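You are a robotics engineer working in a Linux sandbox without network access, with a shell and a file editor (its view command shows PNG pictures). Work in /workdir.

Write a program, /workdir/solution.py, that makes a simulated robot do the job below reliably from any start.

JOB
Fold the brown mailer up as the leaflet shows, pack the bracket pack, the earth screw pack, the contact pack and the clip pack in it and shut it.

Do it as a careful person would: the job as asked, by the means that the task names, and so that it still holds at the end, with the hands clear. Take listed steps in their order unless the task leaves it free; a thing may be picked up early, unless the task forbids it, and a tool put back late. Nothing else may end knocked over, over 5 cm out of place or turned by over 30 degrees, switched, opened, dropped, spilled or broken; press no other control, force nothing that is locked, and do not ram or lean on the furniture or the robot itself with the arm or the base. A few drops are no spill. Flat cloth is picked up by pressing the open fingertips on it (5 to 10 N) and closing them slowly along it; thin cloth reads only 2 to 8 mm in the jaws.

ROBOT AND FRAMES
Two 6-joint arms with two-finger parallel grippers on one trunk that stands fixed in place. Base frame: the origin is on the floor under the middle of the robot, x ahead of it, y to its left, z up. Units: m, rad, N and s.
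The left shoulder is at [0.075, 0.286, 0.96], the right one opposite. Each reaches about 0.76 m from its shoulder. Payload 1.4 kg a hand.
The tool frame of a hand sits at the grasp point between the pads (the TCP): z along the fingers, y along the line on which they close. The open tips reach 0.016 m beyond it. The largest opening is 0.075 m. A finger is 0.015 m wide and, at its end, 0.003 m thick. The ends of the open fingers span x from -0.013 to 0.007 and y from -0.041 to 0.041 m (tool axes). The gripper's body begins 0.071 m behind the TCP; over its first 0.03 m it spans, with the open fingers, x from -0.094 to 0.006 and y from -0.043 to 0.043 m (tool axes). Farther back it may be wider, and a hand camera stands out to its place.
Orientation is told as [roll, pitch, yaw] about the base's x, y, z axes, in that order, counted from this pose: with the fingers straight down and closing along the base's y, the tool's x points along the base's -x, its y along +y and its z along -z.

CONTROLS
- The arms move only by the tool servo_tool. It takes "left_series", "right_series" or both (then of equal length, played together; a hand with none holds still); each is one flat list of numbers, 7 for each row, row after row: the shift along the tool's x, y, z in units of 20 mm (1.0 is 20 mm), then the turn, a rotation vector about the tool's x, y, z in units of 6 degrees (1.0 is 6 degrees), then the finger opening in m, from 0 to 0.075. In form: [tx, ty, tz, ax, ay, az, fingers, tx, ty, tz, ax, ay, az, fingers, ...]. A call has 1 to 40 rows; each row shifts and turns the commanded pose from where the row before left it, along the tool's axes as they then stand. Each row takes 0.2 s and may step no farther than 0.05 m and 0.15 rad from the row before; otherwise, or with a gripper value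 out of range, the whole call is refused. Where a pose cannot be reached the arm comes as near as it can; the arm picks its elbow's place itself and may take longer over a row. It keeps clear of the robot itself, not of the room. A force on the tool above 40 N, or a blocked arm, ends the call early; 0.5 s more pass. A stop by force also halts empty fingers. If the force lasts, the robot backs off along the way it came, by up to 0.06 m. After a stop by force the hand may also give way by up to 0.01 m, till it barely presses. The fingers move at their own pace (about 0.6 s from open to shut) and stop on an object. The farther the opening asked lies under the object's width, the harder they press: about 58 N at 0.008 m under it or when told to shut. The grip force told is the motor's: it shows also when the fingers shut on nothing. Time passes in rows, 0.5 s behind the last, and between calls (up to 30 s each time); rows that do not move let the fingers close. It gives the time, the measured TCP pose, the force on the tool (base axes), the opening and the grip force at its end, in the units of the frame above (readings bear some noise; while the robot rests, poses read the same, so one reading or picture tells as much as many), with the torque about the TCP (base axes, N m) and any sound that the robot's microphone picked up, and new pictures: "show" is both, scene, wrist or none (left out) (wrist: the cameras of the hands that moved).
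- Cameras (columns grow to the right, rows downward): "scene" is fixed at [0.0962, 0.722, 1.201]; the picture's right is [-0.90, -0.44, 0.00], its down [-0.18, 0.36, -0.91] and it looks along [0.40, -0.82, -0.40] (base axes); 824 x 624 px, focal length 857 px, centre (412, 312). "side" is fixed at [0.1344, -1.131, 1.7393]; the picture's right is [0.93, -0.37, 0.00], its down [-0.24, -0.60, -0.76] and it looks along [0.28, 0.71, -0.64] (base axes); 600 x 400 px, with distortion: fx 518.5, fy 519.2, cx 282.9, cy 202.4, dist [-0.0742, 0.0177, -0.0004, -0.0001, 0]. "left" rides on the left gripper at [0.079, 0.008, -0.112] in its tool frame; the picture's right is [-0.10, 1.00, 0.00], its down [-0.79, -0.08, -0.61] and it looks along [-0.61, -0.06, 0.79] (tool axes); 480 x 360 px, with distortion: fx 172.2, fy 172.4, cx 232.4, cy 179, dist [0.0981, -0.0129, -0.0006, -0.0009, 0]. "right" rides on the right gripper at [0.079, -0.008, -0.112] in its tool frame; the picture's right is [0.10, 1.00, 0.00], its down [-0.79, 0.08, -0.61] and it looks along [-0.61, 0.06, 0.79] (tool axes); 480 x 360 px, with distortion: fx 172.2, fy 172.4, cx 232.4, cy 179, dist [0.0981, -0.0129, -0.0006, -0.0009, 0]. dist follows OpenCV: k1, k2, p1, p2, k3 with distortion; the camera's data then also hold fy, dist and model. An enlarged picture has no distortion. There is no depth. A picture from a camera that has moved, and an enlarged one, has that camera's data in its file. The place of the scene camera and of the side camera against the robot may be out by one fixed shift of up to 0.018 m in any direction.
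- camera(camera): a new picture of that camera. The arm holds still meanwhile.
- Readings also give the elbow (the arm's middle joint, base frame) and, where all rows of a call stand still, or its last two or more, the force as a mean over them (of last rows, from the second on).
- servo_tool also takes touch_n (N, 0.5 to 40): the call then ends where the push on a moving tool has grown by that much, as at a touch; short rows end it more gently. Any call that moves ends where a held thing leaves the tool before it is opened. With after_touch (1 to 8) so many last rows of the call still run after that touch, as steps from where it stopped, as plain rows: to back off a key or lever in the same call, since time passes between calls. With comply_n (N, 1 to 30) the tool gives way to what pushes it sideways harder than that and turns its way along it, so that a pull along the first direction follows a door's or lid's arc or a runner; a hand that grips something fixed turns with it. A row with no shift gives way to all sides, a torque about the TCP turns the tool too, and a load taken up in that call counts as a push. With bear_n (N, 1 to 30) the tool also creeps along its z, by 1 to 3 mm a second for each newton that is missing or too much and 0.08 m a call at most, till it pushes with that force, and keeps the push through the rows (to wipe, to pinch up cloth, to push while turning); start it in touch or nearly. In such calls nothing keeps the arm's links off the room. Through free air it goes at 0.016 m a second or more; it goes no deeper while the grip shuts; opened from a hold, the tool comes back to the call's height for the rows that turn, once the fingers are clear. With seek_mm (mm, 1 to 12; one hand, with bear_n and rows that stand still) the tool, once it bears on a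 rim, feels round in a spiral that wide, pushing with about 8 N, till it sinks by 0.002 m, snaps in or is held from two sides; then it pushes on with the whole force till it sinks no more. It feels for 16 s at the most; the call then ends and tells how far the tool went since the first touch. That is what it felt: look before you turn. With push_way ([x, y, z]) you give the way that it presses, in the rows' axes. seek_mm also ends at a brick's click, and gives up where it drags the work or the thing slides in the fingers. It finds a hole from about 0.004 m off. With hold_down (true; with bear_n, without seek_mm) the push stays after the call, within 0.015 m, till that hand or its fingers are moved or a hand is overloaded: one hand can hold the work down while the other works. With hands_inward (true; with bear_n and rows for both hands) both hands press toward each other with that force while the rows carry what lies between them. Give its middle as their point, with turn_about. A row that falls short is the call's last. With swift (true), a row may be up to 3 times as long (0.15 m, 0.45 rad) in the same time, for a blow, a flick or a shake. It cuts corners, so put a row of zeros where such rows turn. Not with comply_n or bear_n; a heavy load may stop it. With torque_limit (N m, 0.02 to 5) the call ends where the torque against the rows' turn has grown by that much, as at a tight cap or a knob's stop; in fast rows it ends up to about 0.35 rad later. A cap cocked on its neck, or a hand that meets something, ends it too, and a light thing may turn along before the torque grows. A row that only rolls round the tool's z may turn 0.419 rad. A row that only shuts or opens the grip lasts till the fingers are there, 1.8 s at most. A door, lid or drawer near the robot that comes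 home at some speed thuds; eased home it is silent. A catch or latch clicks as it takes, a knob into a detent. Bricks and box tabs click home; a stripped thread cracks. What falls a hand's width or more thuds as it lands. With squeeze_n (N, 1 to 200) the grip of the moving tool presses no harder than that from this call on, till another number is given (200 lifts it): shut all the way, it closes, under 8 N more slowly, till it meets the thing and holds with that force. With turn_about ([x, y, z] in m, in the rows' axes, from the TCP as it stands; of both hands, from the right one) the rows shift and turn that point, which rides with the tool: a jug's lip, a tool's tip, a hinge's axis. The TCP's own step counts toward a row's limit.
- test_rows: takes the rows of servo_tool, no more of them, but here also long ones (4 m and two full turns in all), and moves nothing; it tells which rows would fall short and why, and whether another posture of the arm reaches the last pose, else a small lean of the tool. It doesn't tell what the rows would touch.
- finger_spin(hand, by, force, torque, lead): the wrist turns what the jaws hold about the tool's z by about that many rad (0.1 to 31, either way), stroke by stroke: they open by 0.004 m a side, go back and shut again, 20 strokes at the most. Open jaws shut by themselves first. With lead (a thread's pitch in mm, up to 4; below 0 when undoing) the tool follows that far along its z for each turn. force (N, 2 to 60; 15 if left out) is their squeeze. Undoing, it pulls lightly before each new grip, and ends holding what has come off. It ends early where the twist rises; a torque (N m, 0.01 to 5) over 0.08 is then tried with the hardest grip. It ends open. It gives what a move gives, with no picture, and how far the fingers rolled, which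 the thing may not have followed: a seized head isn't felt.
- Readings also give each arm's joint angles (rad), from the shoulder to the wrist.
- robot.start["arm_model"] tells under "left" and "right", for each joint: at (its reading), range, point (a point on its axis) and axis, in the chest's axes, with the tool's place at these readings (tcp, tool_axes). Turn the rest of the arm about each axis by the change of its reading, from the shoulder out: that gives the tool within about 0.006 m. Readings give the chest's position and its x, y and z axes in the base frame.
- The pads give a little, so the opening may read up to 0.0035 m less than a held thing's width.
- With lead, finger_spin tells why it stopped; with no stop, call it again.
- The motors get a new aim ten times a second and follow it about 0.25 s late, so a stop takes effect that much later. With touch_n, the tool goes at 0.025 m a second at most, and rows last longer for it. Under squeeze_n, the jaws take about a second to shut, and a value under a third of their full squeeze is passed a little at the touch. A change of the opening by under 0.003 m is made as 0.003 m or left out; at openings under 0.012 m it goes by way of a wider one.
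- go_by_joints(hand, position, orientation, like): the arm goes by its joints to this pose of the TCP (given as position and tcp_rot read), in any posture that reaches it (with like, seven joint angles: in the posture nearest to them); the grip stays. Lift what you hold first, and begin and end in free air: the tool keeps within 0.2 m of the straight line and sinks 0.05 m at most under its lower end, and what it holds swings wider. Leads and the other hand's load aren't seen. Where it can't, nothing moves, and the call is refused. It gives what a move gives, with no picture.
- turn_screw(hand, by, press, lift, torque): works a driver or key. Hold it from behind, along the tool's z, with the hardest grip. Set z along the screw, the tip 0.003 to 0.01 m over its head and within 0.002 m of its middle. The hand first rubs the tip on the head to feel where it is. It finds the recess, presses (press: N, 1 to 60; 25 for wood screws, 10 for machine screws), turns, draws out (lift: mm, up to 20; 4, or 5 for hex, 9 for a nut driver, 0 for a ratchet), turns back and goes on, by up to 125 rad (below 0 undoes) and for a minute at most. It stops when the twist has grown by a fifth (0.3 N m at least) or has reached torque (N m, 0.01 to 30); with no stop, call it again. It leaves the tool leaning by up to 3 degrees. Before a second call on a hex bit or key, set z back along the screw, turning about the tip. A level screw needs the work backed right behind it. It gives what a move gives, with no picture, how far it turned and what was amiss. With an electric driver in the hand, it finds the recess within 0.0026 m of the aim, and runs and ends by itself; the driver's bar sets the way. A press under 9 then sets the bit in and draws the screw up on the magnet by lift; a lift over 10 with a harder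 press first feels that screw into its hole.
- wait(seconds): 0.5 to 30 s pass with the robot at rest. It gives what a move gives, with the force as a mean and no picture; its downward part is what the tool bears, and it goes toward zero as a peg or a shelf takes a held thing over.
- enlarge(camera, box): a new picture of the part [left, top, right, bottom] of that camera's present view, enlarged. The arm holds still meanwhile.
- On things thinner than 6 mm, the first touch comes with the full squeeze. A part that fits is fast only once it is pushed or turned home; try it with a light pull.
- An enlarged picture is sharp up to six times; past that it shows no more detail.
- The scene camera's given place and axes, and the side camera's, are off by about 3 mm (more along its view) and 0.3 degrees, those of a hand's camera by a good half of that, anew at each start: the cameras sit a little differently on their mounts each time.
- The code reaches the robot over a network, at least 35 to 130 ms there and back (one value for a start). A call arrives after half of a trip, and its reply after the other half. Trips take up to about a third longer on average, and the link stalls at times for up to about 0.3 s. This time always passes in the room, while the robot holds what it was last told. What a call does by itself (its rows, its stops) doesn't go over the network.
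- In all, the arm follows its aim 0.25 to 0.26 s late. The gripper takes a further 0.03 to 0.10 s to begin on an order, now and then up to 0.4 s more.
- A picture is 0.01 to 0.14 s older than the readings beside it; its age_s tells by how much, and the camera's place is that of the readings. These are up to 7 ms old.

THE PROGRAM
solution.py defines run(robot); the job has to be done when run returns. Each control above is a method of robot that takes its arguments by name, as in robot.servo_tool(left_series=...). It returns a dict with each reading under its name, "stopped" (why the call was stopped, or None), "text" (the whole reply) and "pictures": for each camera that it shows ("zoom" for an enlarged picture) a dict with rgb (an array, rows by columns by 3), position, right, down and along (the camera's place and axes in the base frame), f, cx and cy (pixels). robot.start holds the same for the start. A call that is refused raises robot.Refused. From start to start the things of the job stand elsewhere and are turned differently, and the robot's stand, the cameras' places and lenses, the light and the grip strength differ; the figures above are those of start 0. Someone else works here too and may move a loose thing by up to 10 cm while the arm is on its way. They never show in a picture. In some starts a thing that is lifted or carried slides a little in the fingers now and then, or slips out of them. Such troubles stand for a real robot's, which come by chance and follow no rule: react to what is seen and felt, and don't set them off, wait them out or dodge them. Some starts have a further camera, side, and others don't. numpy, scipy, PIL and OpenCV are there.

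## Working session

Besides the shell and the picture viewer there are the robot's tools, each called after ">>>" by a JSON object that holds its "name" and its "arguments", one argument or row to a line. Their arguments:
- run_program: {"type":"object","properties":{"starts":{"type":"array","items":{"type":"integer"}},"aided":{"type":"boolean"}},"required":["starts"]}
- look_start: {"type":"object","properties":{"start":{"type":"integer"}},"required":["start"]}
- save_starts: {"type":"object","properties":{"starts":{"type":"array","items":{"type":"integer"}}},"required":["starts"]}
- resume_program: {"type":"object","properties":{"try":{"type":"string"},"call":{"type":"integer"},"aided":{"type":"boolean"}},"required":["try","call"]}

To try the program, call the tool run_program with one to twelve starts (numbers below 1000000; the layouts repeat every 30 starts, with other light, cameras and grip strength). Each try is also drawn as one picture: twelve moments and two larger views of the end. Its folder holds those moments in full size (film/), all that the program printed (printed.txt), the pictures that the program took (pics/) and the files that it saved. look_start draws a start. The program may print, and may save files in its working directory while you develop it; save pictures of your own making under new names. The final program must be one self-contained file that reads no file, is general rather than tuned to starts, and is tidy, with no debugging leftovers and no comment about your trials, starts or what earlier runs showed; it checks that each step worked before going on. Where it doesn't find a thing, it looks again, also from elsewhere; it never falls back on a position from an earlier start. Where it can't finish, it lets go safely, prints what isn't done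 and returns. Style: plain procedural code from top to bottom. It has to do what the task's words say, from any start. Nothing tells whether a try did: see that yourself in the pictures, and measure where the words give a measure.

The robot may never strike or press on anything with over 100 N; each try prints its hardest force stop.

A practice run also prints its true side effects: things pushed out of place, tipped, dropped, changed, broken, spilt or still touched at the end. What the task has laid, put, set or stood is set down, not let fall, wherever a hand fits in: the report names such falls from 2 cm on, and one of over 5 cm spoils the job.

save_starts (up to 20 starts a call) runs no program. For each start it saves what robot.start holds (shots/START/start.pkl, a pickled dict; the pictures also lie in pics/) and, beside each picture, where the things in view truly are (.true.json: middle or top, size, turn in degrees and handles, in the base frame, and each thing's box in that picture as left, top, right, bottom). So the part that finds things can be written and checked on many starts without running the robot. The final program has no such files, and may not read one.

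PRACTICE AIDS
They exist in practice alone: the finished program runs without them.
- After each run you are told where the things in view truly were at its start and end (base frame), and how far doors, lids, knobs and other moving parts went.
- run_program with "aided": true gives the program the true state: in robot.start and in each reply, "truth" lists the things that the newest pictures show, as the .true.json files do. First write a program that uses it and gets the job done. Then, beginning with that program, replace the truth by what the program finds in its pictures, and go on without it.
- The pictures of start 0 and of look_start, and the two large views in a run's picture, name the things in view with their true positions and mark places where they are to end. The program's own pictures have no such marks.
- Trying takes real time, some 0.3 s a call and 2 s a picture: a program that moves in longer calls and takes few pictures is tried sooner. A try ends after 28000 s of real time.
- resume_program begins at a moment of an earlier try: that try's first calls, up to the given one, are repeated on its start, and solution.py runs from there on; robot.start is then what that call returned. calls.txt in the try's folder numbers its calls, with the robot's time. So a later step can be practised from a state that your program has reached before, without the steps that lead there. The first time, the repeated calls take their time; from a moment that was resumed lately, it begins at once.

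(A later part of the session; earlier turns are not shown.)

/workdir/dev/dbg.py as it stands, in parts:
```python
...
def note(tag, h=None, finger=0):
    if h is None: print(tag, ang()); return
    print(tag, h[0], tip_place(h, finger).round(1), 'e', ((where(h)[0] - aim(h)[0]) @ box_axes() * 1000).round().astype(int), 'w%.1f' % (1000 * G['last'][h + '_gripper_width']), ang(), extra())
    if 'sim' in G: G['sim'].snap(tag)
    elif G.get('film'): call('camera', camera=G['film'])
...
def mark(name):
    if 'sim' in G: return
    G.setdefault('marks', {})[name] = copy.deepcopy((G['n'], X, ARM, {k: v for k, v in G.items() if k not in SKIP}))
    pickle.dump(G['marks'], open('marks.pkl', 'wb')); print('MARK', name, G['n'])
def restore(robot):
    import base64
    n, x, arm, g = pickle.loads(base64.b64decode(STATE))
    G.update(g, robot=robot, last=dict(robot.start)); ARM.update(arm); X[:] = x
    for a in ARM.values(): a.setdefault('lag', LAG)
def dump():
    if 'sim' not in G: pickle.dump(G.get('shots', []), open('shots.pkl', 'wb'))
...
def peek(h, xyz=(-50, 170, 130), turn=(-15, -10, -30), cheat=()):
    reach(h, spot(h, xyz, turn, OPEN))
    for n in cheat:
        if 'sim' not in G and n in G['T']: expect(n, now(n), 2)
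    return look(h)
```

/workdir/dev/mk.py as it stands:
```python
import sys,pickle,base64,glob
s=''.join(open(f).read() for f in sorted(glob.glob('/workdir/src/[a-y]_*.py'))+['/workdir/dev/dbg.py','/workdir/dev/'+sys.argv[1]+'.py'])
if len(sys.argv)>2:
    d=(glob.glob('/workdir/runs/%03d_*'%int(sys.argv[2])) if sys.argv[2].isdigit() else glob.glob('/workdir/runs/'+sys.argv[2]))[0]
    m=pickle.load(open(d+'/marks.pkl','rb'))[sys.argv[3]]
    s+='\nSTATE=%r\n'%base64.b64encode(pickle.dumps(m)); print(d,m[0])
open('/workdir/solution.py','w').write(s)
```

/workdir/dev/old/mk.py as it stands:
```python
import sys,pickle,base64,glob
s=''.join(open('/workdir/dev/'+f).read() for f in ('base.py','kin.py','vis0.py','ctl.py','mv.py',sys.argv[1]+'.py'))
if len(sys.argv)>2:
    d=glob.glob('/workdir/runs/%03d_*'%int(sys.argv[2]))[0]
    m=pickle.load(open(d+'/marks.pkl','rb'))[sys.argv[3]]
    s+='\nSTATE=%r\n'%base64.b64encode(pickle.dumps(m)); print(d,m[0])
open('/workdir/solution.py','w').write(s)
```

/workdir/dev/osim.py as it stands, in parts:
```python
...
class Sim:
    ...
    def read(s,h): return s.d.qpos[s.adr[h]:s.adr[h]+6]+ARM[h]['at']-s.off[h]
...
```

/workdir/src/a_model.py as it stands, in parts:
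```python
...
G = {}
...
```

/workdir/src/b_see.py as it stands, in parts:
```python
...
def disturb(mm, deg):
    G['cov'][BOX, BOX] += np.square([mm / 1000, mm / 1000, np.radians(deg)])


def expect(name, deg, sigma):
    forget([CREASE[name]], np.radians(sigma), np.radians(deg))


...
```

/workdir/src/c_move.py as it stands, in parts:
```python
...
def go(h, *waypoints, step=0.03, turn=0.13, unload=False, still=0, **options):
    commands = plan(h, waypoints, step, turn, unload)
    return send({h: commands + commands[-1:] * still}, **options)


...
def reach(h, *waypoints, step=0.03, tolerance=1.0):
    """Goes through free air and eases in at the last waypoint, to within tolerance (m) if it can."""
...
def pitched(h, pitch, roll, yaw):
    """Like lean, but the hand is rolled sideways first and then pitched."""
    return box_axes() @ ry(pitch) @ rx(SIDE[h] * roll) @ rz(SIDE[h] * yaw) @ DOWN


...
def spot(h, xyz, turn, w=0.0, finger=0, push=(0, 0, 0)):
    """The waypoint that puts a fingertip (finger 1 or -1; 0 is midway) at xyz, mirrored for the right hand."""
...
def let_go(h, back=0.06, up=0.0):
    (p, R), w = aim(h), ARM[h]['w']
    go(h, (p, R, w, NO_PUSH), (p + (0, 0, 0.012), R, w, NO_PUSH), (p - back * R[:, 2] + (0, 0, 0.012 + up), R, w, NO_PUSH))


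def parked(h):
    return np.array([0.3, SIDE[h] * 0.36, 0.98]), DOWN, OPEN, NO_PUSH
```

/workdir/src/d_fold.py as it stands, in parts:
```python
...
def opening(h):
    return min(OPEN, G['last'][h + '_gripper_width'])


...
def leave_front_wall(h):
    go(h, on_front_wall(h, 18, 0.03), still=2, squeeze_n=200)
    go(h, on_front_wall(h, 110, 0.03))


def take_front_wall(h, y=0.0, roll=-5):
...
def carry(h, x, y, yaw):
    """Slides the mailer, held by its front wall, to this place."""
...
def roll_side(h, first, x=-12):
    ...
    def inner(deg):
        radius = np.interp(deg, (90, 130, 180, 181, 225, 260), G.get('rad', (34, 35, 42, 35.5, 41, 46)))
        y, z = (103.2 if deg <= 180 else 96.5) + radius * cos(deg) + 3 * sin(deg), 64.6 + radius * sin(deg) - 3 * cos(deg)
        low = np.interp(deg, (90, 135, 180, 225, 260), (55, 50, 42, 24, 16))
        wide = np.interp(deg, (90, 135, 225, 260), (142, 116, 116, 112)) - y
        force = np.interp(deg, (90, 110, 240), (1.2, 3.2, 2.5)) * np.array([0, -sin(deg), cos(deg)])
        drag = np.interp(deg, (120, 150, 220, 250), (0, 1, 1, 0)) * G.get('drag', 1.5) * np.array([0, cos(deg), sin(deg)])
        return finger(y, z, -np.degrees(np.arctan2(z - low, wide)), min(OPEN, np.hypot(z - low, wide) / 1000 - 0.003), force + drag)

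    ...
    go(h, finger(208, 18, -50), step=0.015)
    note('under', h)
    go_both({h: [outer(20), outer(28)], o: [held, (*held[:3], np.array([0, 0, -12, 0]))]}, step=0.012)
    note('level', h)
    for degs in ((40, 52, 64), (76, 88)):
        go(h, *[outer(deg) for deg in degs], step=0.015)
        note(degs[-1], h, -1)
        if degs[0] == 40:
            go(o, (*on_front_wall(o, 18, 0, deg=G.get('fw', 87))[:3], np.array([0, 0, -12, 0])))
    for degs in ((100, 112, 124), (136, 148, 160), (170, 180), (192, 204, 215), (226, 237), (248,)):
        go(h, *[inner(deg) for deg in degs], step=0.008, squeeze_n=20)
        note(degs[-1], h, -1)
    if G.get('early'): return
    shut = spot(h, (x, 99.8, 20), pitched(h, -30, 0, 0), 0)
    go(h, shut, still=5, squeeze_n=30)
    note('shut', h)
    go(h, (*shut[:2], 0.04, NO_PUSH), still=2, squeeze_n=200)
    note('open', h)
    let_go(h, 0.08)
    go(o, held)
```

>>> {"name": "resume_program", "arguments": {
  "try": "036_start20",
  "call": 269,
  "aided": true
}}

```text
start 20: the program ran to its end; ended at 503 s after 27 calls; force stops 0; side effects: so box is still touched; so box front is still touched; picture: runs/038_start20/film.png
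truly, at the start (base frame, m): brown mailer middle [0.391, 0.021, 0.741], turned -93.0 degrees; bracket pack middle [0.426, 0.355, 0.752], turned -137.0 degrees; brown mailer inside top [0.395, 0.021, 0.743], turned -93.0 degrees; earth screw pack middle [0.582, 0.207, 0.749], turned -159.0 degrees; contact pack middle [0.422, -0.367, 0.75], turned -88.0 degrees; clip pack middle [0.504, -0.269, 0.749], turned 121.0 degrees; brown mailer left front ear middle [0.306, 0.153, 0.741], turned to -0.0 degrees (shut 90.0, open 0.0); brown mailer front wall middle [0.298, 0.026, 0.741], turned to 0.0 degrees (shut 90.0, open 0.0); brown mailer left outer wall middle [0.398, 0.156, 0.741], turned to 0.0 degrees (shut 90.0, open 0.0); brown mailer right front ear middle [0.293, -0.101, 0.741], turned to -0.0 degrees (shut 90.0, open 0.0); brown mailer left wall top middle [0.399, 0.191, 0.741], turned to 0.0 degrees (shut 90.0, open 0.0); brown mailer right outer wall middle [0.384, -0.113, 0.741], turned to 0.0 degrees (shut 90.0, open 0.0); brown mailer right wall top middle [0.383, -0.148, 0.741], turned to 0.0 degrees (shut 90.0, open 0.0); brown mailer left inner wall middle [0.401, 0.225, 0.741], turned to 0.0 degrees (shut 90.0, open 0.0); brown mailer right inner wall middle [0.381, -0.182, 0.741], turned to 0.0 degrees (shut 90.0, open 0.0); brown mailer left back ear middle [0.489, 0.144, 0.741], turned to 0.0 degrees (shut 90.0, open 0.0)
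truly, at the end (base frame, m): brown mailer middle [0.413, -0.001, 0.742], turned -96.0 degrees; bracket pack middle [0.426, 0.355, 0.752], turned -137.0 degrees; brown mailer inside top [0.417, -0.002, 0.744], turned -96.0 degrees; earth screw pack middle [0.58, 0.215, 0.749], turned -172.0 degrees; contact pack middle [0.422, -0.367, 0.75], turned -88.0 degrees; clip pack middle [0.507, -0.272, 0.749], turned 115.0 degrees; brown mailer right outer wall middle [0.402, -0.104, 0.773], turned to 89.6 degrees (shut 90.0, open 0.0); brown mailer right inner wall middle [0.403, -0.097, 0.775], turned to 100.2 degrees (shut 90.0, open 0.0); brown mailer right front ear middle [0.368, -0.097, 0.773], turned to 89.5 degrees (shut 90.0, open 0.0); brown mailer right wall top middle [0.403, -0.101, 0.805], turned to 79.0 degrees (shut 90.0, open 0.0); brown mailer right back ear middle [0.438, -0.105, 0.773], turned to 89.5 degrees (shut 90.0, open 0.0); brown mailer left front ear middle [0.389, 0.104, 0.774], turned to 85.5 degrees (shut 90.0, open 0.0); brown mailer front wall middle [0.351, 0.005, 0.773], turned to 87.9 degrees (shut 90.0, open 0.0); brown mailer left outer wall middle [0.428, 0.133, 0.743], turned to 0.8 degrees (shut 90.0, open 0.0); brown mailer left back ear middle [0.46, 0.098, 0.774], turned to 80.3 degrees (shut 90.0, open 0.0); brown mailer right lid wing middle [0.459, -0.123, 0.865], turned to 1.4 degrees (shut 90.0, open 0.0)
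truly, parts that move: brown mailer left front ear turns from 90 (shut) to 0 (open) degrees: -0 at the start, -0 to 85.5 on the way, 85.5 at the end; brown mailer front wall turns from 90 (shut) to 0 (open) degrees: 0 at the start, 0 to 87.9 on the way, 87.9 at the end; brown mailer left outer wall turns from 90 (shut) to 0 (open) degrees: 0 at the start, 0 to 3.7 on the way, 0.8 at the end; brown mailer right front ear turns from 90 (shut) to 0 (open) degrees: -0 at the start, -0 to 90.1 on the way, 89.5 at the end; brown mailer left wall top turns from 90 (shut) to 0 (open) degrees: 0 at the start, 0 to 1.4 on the way, 1.3 at the end; brown mailer right outer wall turns from 90 (shut) to 0 (open) degrees: 0 at the start, 0 to 90.4 on the way, 89.6 at the end; brown mailer right wall top turns from 90 (shut) to 0 (open) degrees: 0 at the start, -0.4 to 98.4 on the way, 79 at the end; brown mailer left inner wall turns from 90 (shut) to 0 (open) degrees: 0 at the start, 0 to 0 on the way, 0 at the end
-7 t0 
88 r [-14.1 110.1 104.7] e [-2  1  1] w56.3 fwa=88 lbea=80 lfea=86 rbea=88 rfea=89 riwa=6 rowa=83 rwto=7 | 412 -3 1 a-7 t0 
124 r [-13.8  88.5  97.2] e [-2 -2  0] w53.3 fwa=88 lbea=80 lfea=86 rbea=90 rfea=90 riwa=12 rowa=90 rwto=17 | 412 -3 0 a-7 t0 
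160 r [-14.4  65.7  85.6] e [-2  2  2] w56.3 fwa=88 lbea=80 lfea=86 rbea=90 rfea=90 riwa=12 rowa=90 rwto=56 | 412 -2 0 a-6 t0 
180 r [-16.   59.   68.5] e [-4  3 -2] w56.6 fwa=88 lbea=80 lfea=86 rbea=90 rfea=90 riwa=12 rlwi=2 rowa=90 rwto=84 | 412 -2 0 a-6 t0 
215 r [-14.4  62.5  44.1] e [-3  0 -3] w51.9 fwa=88 lbea=80 lfea=86 rbea=90 rfea=90 riwa=33 rowa=89 rwto=98 | 413 -2 0 a-6 t0 
237 r [-13.8  72.5  31.2] e [-1 -3 -2] w43.7 fwa=88 lbea=80 lfea=86 rbea=90 rfea=90 riwa=55 rowa=89 rwto=98 | 413 -2 1 a-6 t0 
248 r [-12.5  78.2  26.1] e [ 0 -1 -1] w34.1 fwa=88 lbea=80 lfea=86 rbea=90 rfea=90 riwa=63 rowa=89 rwto=98 | 413 -2 1 a-6 t0 
MARK rolled 282
low [-10.2  88.5  17.9] w27.7 F [-2.7, -2.8, 2.8] outer wall 89.1 wall top 97.2 inner wall 64.1 
rolled [-11.4  89.5  19. ] w25.7 F [-4.0, -7.2, 2.0] outer wall 90.4 wall top 86.2 inner wall 77.4 
pinch [-13.1  95.5  20.1] w18.1 F [0.5, 0.2, 0.6] outer wall 89.6 wall top 79.5 inner wall 99.7  STOP right joints allow a turn about the tool's z of: [1.222, -0.175] stops so far: 2, the hardest at 49 N stopped in row 3 (right hand): the held thing le
pinch [-12.6  96.8  20.3] w12.7 F [-2.5, -1.0, 2.6] outer wall 90.4 wall top 80.6 inner wall 99.8  SOUND heard: click, click
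pinch [-11.2  92.9  22.2] w9.0 F [3.1, 1.8, 0.1] outer wall 90.4 wall top 79.7 inner wall 100.7 
straight [-11.8  97.1  18.8] w8.7 F [4.5, 6.6, -3.4] outer wall 89.7 wall top 78.5 inner wall 101.8 
down [-12.4  97.7  18.7] w8.7 F [-0.9, 4.9, 17.0] outer wall 89.7 wall top 78.5 inner wall 101.8 
light 20 [-12.6  97.7  18.5] w9.0 F [-2.5, 2.3, 18.7] outer wall 89.7 wall top 78.6 inner wall 101.7 
light 10 [-12.4  97.6  17.9] w9.4 F [-1.3, 1.3, 15.7] outer wall 89.7 wall top 78.6 inner wall 101.7 
light 6 [-12.7  97.8  11.4] w9.7 F [0.9, 1.7, 10.2] outer wall 89.7 wall top 78.8 inner wall 101.5 
open [-14.5  96.9   8.9] w12.7 F [0.5, 2.5, 2.7] outer wall 89.6 wall top 79.0 inner wall 100.2 
open [-14.2  99.3   8.8] w19.8 F [0.1, -0.6, 3.1] outer wall 89.6 wall top 79.0 inner wall 100.2 
open [-14.5 106.7   9.1] w39.8 F [0.6, -0.2, 4.8] outer wall 89.6 wall top 79.0 inner wall 100.2 
end [-14.5 106.7   9.1] w39.8 F [1.4, 1.2, 4.8] outer wall 89.6 wall top 79.0 inner wall 100.2 
MARK side_right 296
```

```bash
cd /workdir
python - <<'EOF'
s=open('src/d_fold.py').read()
i=s.index("    if G.get('early'): return\n")
s=s[:i]+'''
    def astride(y, z, roll, w):
        return spot(h, (x, y, z), pitched(h, -30, roll, 0), w)

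    G['clicks'] = 0
    go(h, astride(93, 14, 0, 0.028), astride(95, 16, 8, 0.024), step=0.006)
    for w in (0.018, 0.012, 0):
        go(h, astride(99.8 - 400 * w, 18, 8, w), still=2, squeeze_n=60)
        note('pinch', h)
    go(h, astride(99.8, 18, 0, 0), still=2)
    home = opening(h) < 0.0125
    go(h, astride(99.8, 18, 0, 0.03), still=2, squeeze_n=200)
    go(h, astride(99.8, 90, 0, 0.03))
    note('open', h)
    turn = pitched(h, -20, 0, 0)
    reach(h, spot(h, (x, 98.5, 76), turn, 0.0), tolerance=0.002)
    go(h, spot(h, (x, 98.5, 66), turn, 0.0), spot(h, (x, 98.5, 66), turn, 0.0, 0, (0, 0, -14)), step=0.005)
    note('top', h)
    let_go(h, 0.06)
    go(o, held)
    return home
'''
s=s.replace("G.get('fw', 87)","87").replace("G.get('rad', (34, 35, 42, 35.5, 41, 46))","(34, 35, 42, 35.5, 41, 46)").replace("G.get('drag', 1.5)","1.5")
open('src/d_fold.py','w').write(s)
EOF
cd dev; cat > e25.py <<'EOF'
def run(robot):
    restore(robot); G['min']=1.5
    h,o='right','left'; x=-12
    go(h,spot(h,(x,99.8,90),pitched(h,-30,0,0),.04))
    def latched(h):
        for n,a in (('outer wall',90),('wall top',85),('inner wall',95),('front ear',90),('back ear',90)): expect(h+' '+n,a,1)
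        expect('back wall',89,2); expect('front wall',88,2); disturb(3,1.5)
    latched(h); peek(h)
    turn = pitched(h, -20, 0, 0)
    reach(h, spot(h, (x, 98.5, 90), turn, 0.0), spot(h, (x, 98.5, 76), turn, 0.0), tolerance=0.002)
    go(h, spot(h, (x, 98.5, 66), turn, 0.0), spot(h, (x, 98.5, 66), turn, 0.0, 0, (0, 0, -14)), step=0.005)
    note('top', h)
    let_go(h, 0.06); note('top',h)
    leave_front_wall(o); disturb(2,1); peek(o); peek(h); go(o,parked(o))
    h,o=o,h
    take_front_wall(o,45,-25); carry(o,.415,0,0); peek(h); mark('held')
    roll_side(h,False); latched(h); peek(h)
    leave_front_wall(o); disturb(2,1); peek(o); peek(h); note('left')
    mark('sides'); dump()
EOF
python mk.py e25 38 side_right
```

```text
/workdir/runs/038_start20 296
```

>>> {"name": "resume_program", "arguments": {
  "try": "038_start20",
  "call": 296,
  "aided": true
}}

```text
start 20: the program ran to its end; ended at 591 s after 56 calls; force stops 0; side effects: none; picture: runs/039_start20/film.png
truly, at the start (base frame, m): brown mailer middle [0.391, 0.021, 0.741], turned -93.0 degrees; bracket pack middle [0.426, 0.355, 0.752], turned -137.0 degrees; brown mailer inside top [0.395, 0.021, 0.743], turned -93.0 degrees; earth screw pack middle [0.582, 0.207, 0.749], turned -159.0 degrees; contact pack middle [0.422, -0.367, 0.75], turned -88.0 degrees; clip pack middle [0.504, -0.269, 0.749], turned 121.0 degrees; brown mailer left front ear middle [0.306, 0.153, 0.741], turned to -0.0 degrees (shut 90.0, open 0.0); brown mailer front wall middle [0.298, 0.026, 0.741], turned to 0.0 degrees (shut 90.0, open 0.0); brown mailer left outer wall middle [0.398, 0.156, 0.741], turned to 0.0 degrees (shut 90.0, open 0.0); brown mailer right front ear middle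 [0.293, -0.101, 0.741], turned to -0.0 degrees (shut 90.0, open 0.0); brown mailer left wall top middle [0.399, 0.191, 0.741], turned to 0.0 degrees (shut 90.0, open 0.0); brown mailer right outer wall middle [0.384, -0.113, 0.741], turned to 0.0 degrees (shut 90.0, open 0.0); brown mailer right wall top middle [0.383, -0.148, 0.741], turned to 0.0 degrees (shut 90.0, open 0.0); brown mailer left inner wall middle [0.401, 0.225, 0.741], turned to 0.0 degrees (shut 90.0, open 0.0); brown mailer right inner wall middle [0.381, -0.182, 0.741], turned to 0.0 degrees (shut 90.0, open 0.0); brown mailer left back ear middle [0.489, 0.144, 0.741], turned to 0.0 degrees (shut 90.0, open 0.0)
truly, at the end (base frame, m): brown mailer middle [0.42, 0.008, 0.741], turned -88.0 degrees; bracket pack middle [0.426, 0.355, 0.752], turned -137.0 degrees; brown mailer inside top [0.424, 0.008, 0.743], turned -88.0 degrees; earth screw pack middle [0.58, 0.215, 0.749], turned -172.0 degrees; contact pack middle [0.422, -0.367, 0.75], turned -88.0 degrees; clip pack middle [0.507, -0.272, 0.749], turned 115.0 degrees; brown mailer left inner wall middle [0.414, 0.186, 0.808], turned to 0.1 degrees (shut 90.0, open 0.0); brown mailer left lid wing middle [0.475, 0.125, 0.865], turned to -1.3 degrees (shut 90.0, open 0.0); brown mailer left wall top middle [0.414, 0.163, 0.783], turned to 9.1 degrees (shut 90.0, open 0.0); brown mailer right wall top middle [0.424, -0.093, 0.805], turned to 79.3 degrees (shut 90.0, open 0.0); brown mailer right front ear middle [0.389, -0.094, 0.772], turned to 89.5 degrees (shut 90.0, open 0.0); brown mailer left front ear middle [0.382, 0.108, 0.772], turned to 85.7 degrees (shut 90.0, open 0.0); brown mailer right lid wing middle [0.482, -0.106, 0.865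], turned to 1.3 degrees (shut 90.0, open 0.0); brown mailer left outer wall middle [0.415, 0.136, 0.761], turned to 37.9 degrees (shut 90.0, open 0.0); brown mailer right outer wall middle [0.424, -0.096, 0.773], turned to 89.6 degrees (shut 90.0, open 0.0); brown mailer right inner wall middle [0.423, -0.089, 0.775], turned to 99.9 degrees (shut 90.0, open 0.0)
truly, parts that move: brown mailer left front ear turns from 90 (shut) to 0 (open) degrees: -0 at the start, -0 to 90.1 on the way, 85.7 at the end; brown mailer front wall turns from 90 (shut) to 0 (open) degrees: 0 at the start, 0 to 89.3 on the way, 89.3 at the end; brown mailer left outer wall turns from 90 (shut) to 0 (open) degrees: 0 at the start, 0 to 90.4 on the way, 37.9 at the end; brown mailer right front ear turns from 90 (shut) to 0 (open) degrees: -0 at the start, -0 to 90.1 on the way, 89.5 at the end; brown mailer left wall top turns from 90 (shut) to 0 (open) degrees: 0 at the start, 0 to 24.8 on the way, 9.1 at the end; brown mailer right outer wall turns from 90 (shut) to 0 (open) degrees: 0 at the start, 0 to 90.4 on the way, 89.6 at the end; brown mailer right wall top turns from 90 (shut) to 0 (open) degrees: 0 at the start, -0.4 to 98.4 on the way, 79.3 at the end; brown mailer left inner wall turns from 90 (shut) to 0 (open) degrees: 0 at the start, -3.9 to 10.7 on the way, 0.1 at the end
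owa=34 lwto=9 rfea=90 riwa=100 rowa=90 rwto=79 | 408 0 2 a0 t2 
64 l [ 11.1 139.1 125.4] e [ 23 -13  28] w8.1 fwa=89 liwa=7 lowa=70 lwto=8 rbea=90 rfea=90 riwa=100 rowa=90 rwto=79 | 408 0 2 a0 t1 
88 l [  6.8  97.9 136.1] e [ 21 -14  30] w56.2 fwa=89 lbea=88 liwa=3 lowa=74 lwto=4 rfea=90 riwa=100 rowa=90 rwto=79 | 408 0 4 a0 t3 
124 l [  7.2  74.4 127.9] e [ 21 -13  28] w53.2 fwa=89 lbea=90 liwa=3 lowa=89 lwto=4 rfea=90 riwa=100 rowa=90 rwto=79 | 409 -3 4 a-1 t3 
160 l [  4.6  59.1 114. ] e [18 -9 28] w56.3 fwa=88 lbea=90 lfea=90 liwa=2 lowa=90 lwto=4 rfea=90 riwa=100 rowa=90 | 409 -4 3 a-1 t2 
180 l [ 18.2  57.8 105. ] e [29 -3 31] w58.5 fwa=88 lbea=89 lfea=89 liwa=2 llwi=-2 lowa=87 lwto=3 rfea=90 riwa=100 rowa=90 | 413 -10 3 a-4 t2 
215 l [12.7 50.3 77.7] e [ 25 -12  28] w52.6 fwa=86 lbea=89 lfea=89 liwa=3 lowa=89 lwto=3 rfea=90 riwa=100 rowa=90 | 412 -10 1 a-4 t0 
237 l [13.1 58.4 67.4] e [ 25 -12  32] w41.9 fwa=87 lbea=90 lfea=90 liwa=6 lowa=90 lwto=6 rfea=90 riwa=100 rowa=90 rwto=79 | 412 -10 1 a-4 t1 
248 l [16.1 64.8 65.2] e [ 28 -10  35] w37.1 fwa=86 lbea=90 lfea=90 liwa=5 lowa=90 lwto=7 rfea=90 riwa=100 rowa=90 rwto=79 | 412 -10 0 a-3 t0 
pinch l [10.6 83.8 56.7] e [21 -8 36] w37.8 fwa=86 lbea=90 lfea=90 liwa=9 lowa=90 lwto=25 rfea=90 riwa=100 rowa=90 rwto=79 | 412 -9 1 a0 t0 
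pinch l [ 8.9 84.3 57.9] e [22 -8 38] w36.8 fwa=86 lbea=90 lfea=90 liwa=8 lowa=90 lwto=25 rfea=90 riwa=100 rowa=90 rwto=79 | 412 -9 1 a0 t0 
pinch l [ 9.7 89.  60.2] e [ 20 -10  39] w36.1 fwa=86 lbea=90 lfea=90 liwa=6 lowa=90 lwto=23 rfea=90 riwa=100 rowa=90 rwto=79 | 412 -9 1 a0 t1 
open l [ -0.9 101.1 108.8] e [10  2 16] w33.5 fwa=88 lbea=89 lfea=89 liwa=-3 lowa=80 lwto=6 rfea=90 riwa=100 rowa=90 rwto=79 | 409 -5 24 a2 t12 
top l [-10.6  98.5  57.2] e [  1   0 -10] w33.5 fwa=85 lbea=89 lfea=89 lowa=87 lwto=12 rfea=90 riwa=100 rowa=90 rwto=79 | 411 -16 1 a1 t0 
 look#4 l False 0.00 moved [-0.1 -0.   0.7] fwa=88/89 bwa=89/? li=8/? lfea=90/86 lbea=90/? lowa=90/28 lwto=85/8 liwa=95/-1 rfea=90/90 rbea=90/90 rowa=90/90 rwto=85/79 riwa=95/100
 look#5 r True 0.66 moved [-20.   -6.7  -0.3] fwa=86/? bwa=88/? li=8/? lfea=90/86 lbea=90/? lowa=90/38 lwto=85/9 liwa=95/0 rfea=90/90 rbea=90/? rowa=91/90 rwto=85/79 riwa=95/100
 look#6 l True 0.73 moved [-0.6 -1.  -0. ] fwa=87/? bwa=87/? li=7/? lfea=90/86 lbea=90/? lowa=90/38 lwto=85/9 liwa=95/0 rfea=90/90 rbea=90/? rowa=91/90 rwto=85/79 riwa=95/100
left lfea=86 lowa=38 lwto=9 rfea=90 riwa=100 rowa=90 rwto=79 | 420 8 0 a2 t0
MARK sides 352
```

```bash
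cd /workdir; head -16 runs/039_start20/printed.txt | cut -c1-190
```

```text
 look#0 r True 0.84 moved [16.3 -2.3 -0.1] fwa=88/88 bwa=87/88 li=7/? lfea=85/85 lbea=81/80 rfea=90/90 rbea=90/? rowa=91/90 rwto=85/79 riwa=95/?
top r [-14.7 100.7  70. ] e [-3 -2  3] w0.0 fwa=88 lbea=80 lfea=85 rbea=90 rfea=90 riwa=100 rowa=90 rwto=79 | 413 -2 1 a-7 t0 
top r [-29.6  96.9 139.3] e [3 1 3] w0.0 fwa=88 lbea=80 lfea=85 rfea=90 riwa=100 rowa=90 rwto=79 | 413 -2 1 a-7 t0 
 look#1 l True 0.86 moved [-4.4 -0.6 -0.2] fwa=88/? bwa=88/? li=8/7 lfea=85/85 lbea=81/? rfea=90/90 rbea=90/90 rowa=90/90 rwto=85/79 riwa=95/100
 look#2 r True 0.80 moved [-0.6  0.2 -0.5] fwa=88/? bwa=88/? li=8/? lfea=85/85 lbea=81/80 rfea=90/90 rbea=90/90 rowa=91/90 rwto=85/79 riwa=95/100
grip r [-63.2  45.8  19.5] e [-1 -1 -2] w2.3 bwa=88 fwa=88 lfea=85 li=7 rbea=90 rfea=90 riwa=100 rowa=90 rwto=79 | 416 -3 1 a-7 t0 
 look#3 l True 0.77 moved [ 4.   1.1 -1. ] fwa=88/88 bwa=87/88 li=8/? lfea=85/85 lbea=81/80 rfea=90/90 rbea=90/90 rowa=90/90 rwto=85/79 riwa=95/100
MARK held 316
tilt r [-67.3  58.4  30.7] e [-5 -7 -4] w2.3 fwa=88 lfea=85 rbea=90 rfea=90 riwa=100 rowa=90 rwto=79 | 402 -15 20 a-1 t10 
under l [ 22.3 190.7  38.1] e [ 34 -17  17] w0.0 fwa=88 lbea=80 liwa=2 lowa=5 lwto=2 rbea=90 rfea=90 riwa=100 rowa=90 rwto=79 | 404 -11 24 a-1 t12 
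level l [ 21.9 187.8  65.5] e [ 33 -15  19] w0.0 fwa=89 lbea=82 liwa=8 lowa=34 lwto=9 rfea=90 riwa=100 rowa=90 rwto=79 | 408 0 2 a0 t2 
64 l [ 11.1 139.1 125.4] e [ 23 -13  28] w8.1 fwa=89 liwa=7 lowa=70 lwto=8 rbea=90 rfea=90 riwa=100 rowa=90 rwto=79 | 408 0 2 a0 t1 
88 l [  6.8  97.9 136.1] e [ 21 -14  30] w56.2 fwa=89 lbea=88 liwa=3 lowa=74 lwto=4 rfea=90 riwa=100 rowa=90 rwto=79 | 408 0 4 a0 t3 
124 l [  7.2  74.4 127.9] e [ 21 -13  28] w53.2 fwa=89 lbea=90 liwa=3 lowa=89 lwto=4 rfea=90 riwa=100 rowa=90 rwto=79 | 409 -3 4 a-1 t3 
160 l [  4.6  59.1 114. ] e [18 -9 28] w56.3 fwa=88 lbea=90 lfea=90 liwa=2 lowa=90 lwto=4 rfea=90 riwa=100 rowa=90 | 409 -4 3 a-1 t2 
180 l [ 18.2  57.8 105. ] e [29 -3 31] w58.5 fwa=88 lbea=89 lfea=89 liwa=2 llwi=-2 lowa=87 lwto=3 rfea=90 riwa=100 rowa=90 | 413 -10 3 a-4 t2 
```

```bash
cd /workdir; wc -l src/*.py dev/*.py; ls runs | tail -5
```

```text
  204 src/a_model.py
  215 src/b_see.py
  163 src/c_move.py
  313 src/d_fold.py
   89 dev/dbg.py
    6 dev/e13.py
   14 dev/e14.py
    8 dev/e15.py
   12 dev/e16.py
    8 dev/e17.py
   12 dev/e18.py
   15 dev/e19.py
   13 dev/e20.py
   17 dev/e21.py
   21 dev/e22.py
   18 dev/e23.py
   19 dev/e24.py
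   19 dev/e25.py
   39 dev/geo.py
    2 dev/lib.py
    7 dev/mk.py
    7 dev/mont.py
   43 dev/opt.py
  166 dev/osim.py
 1430 total
035_start20
036_start20
037_start20
038_start20
039_start20
```

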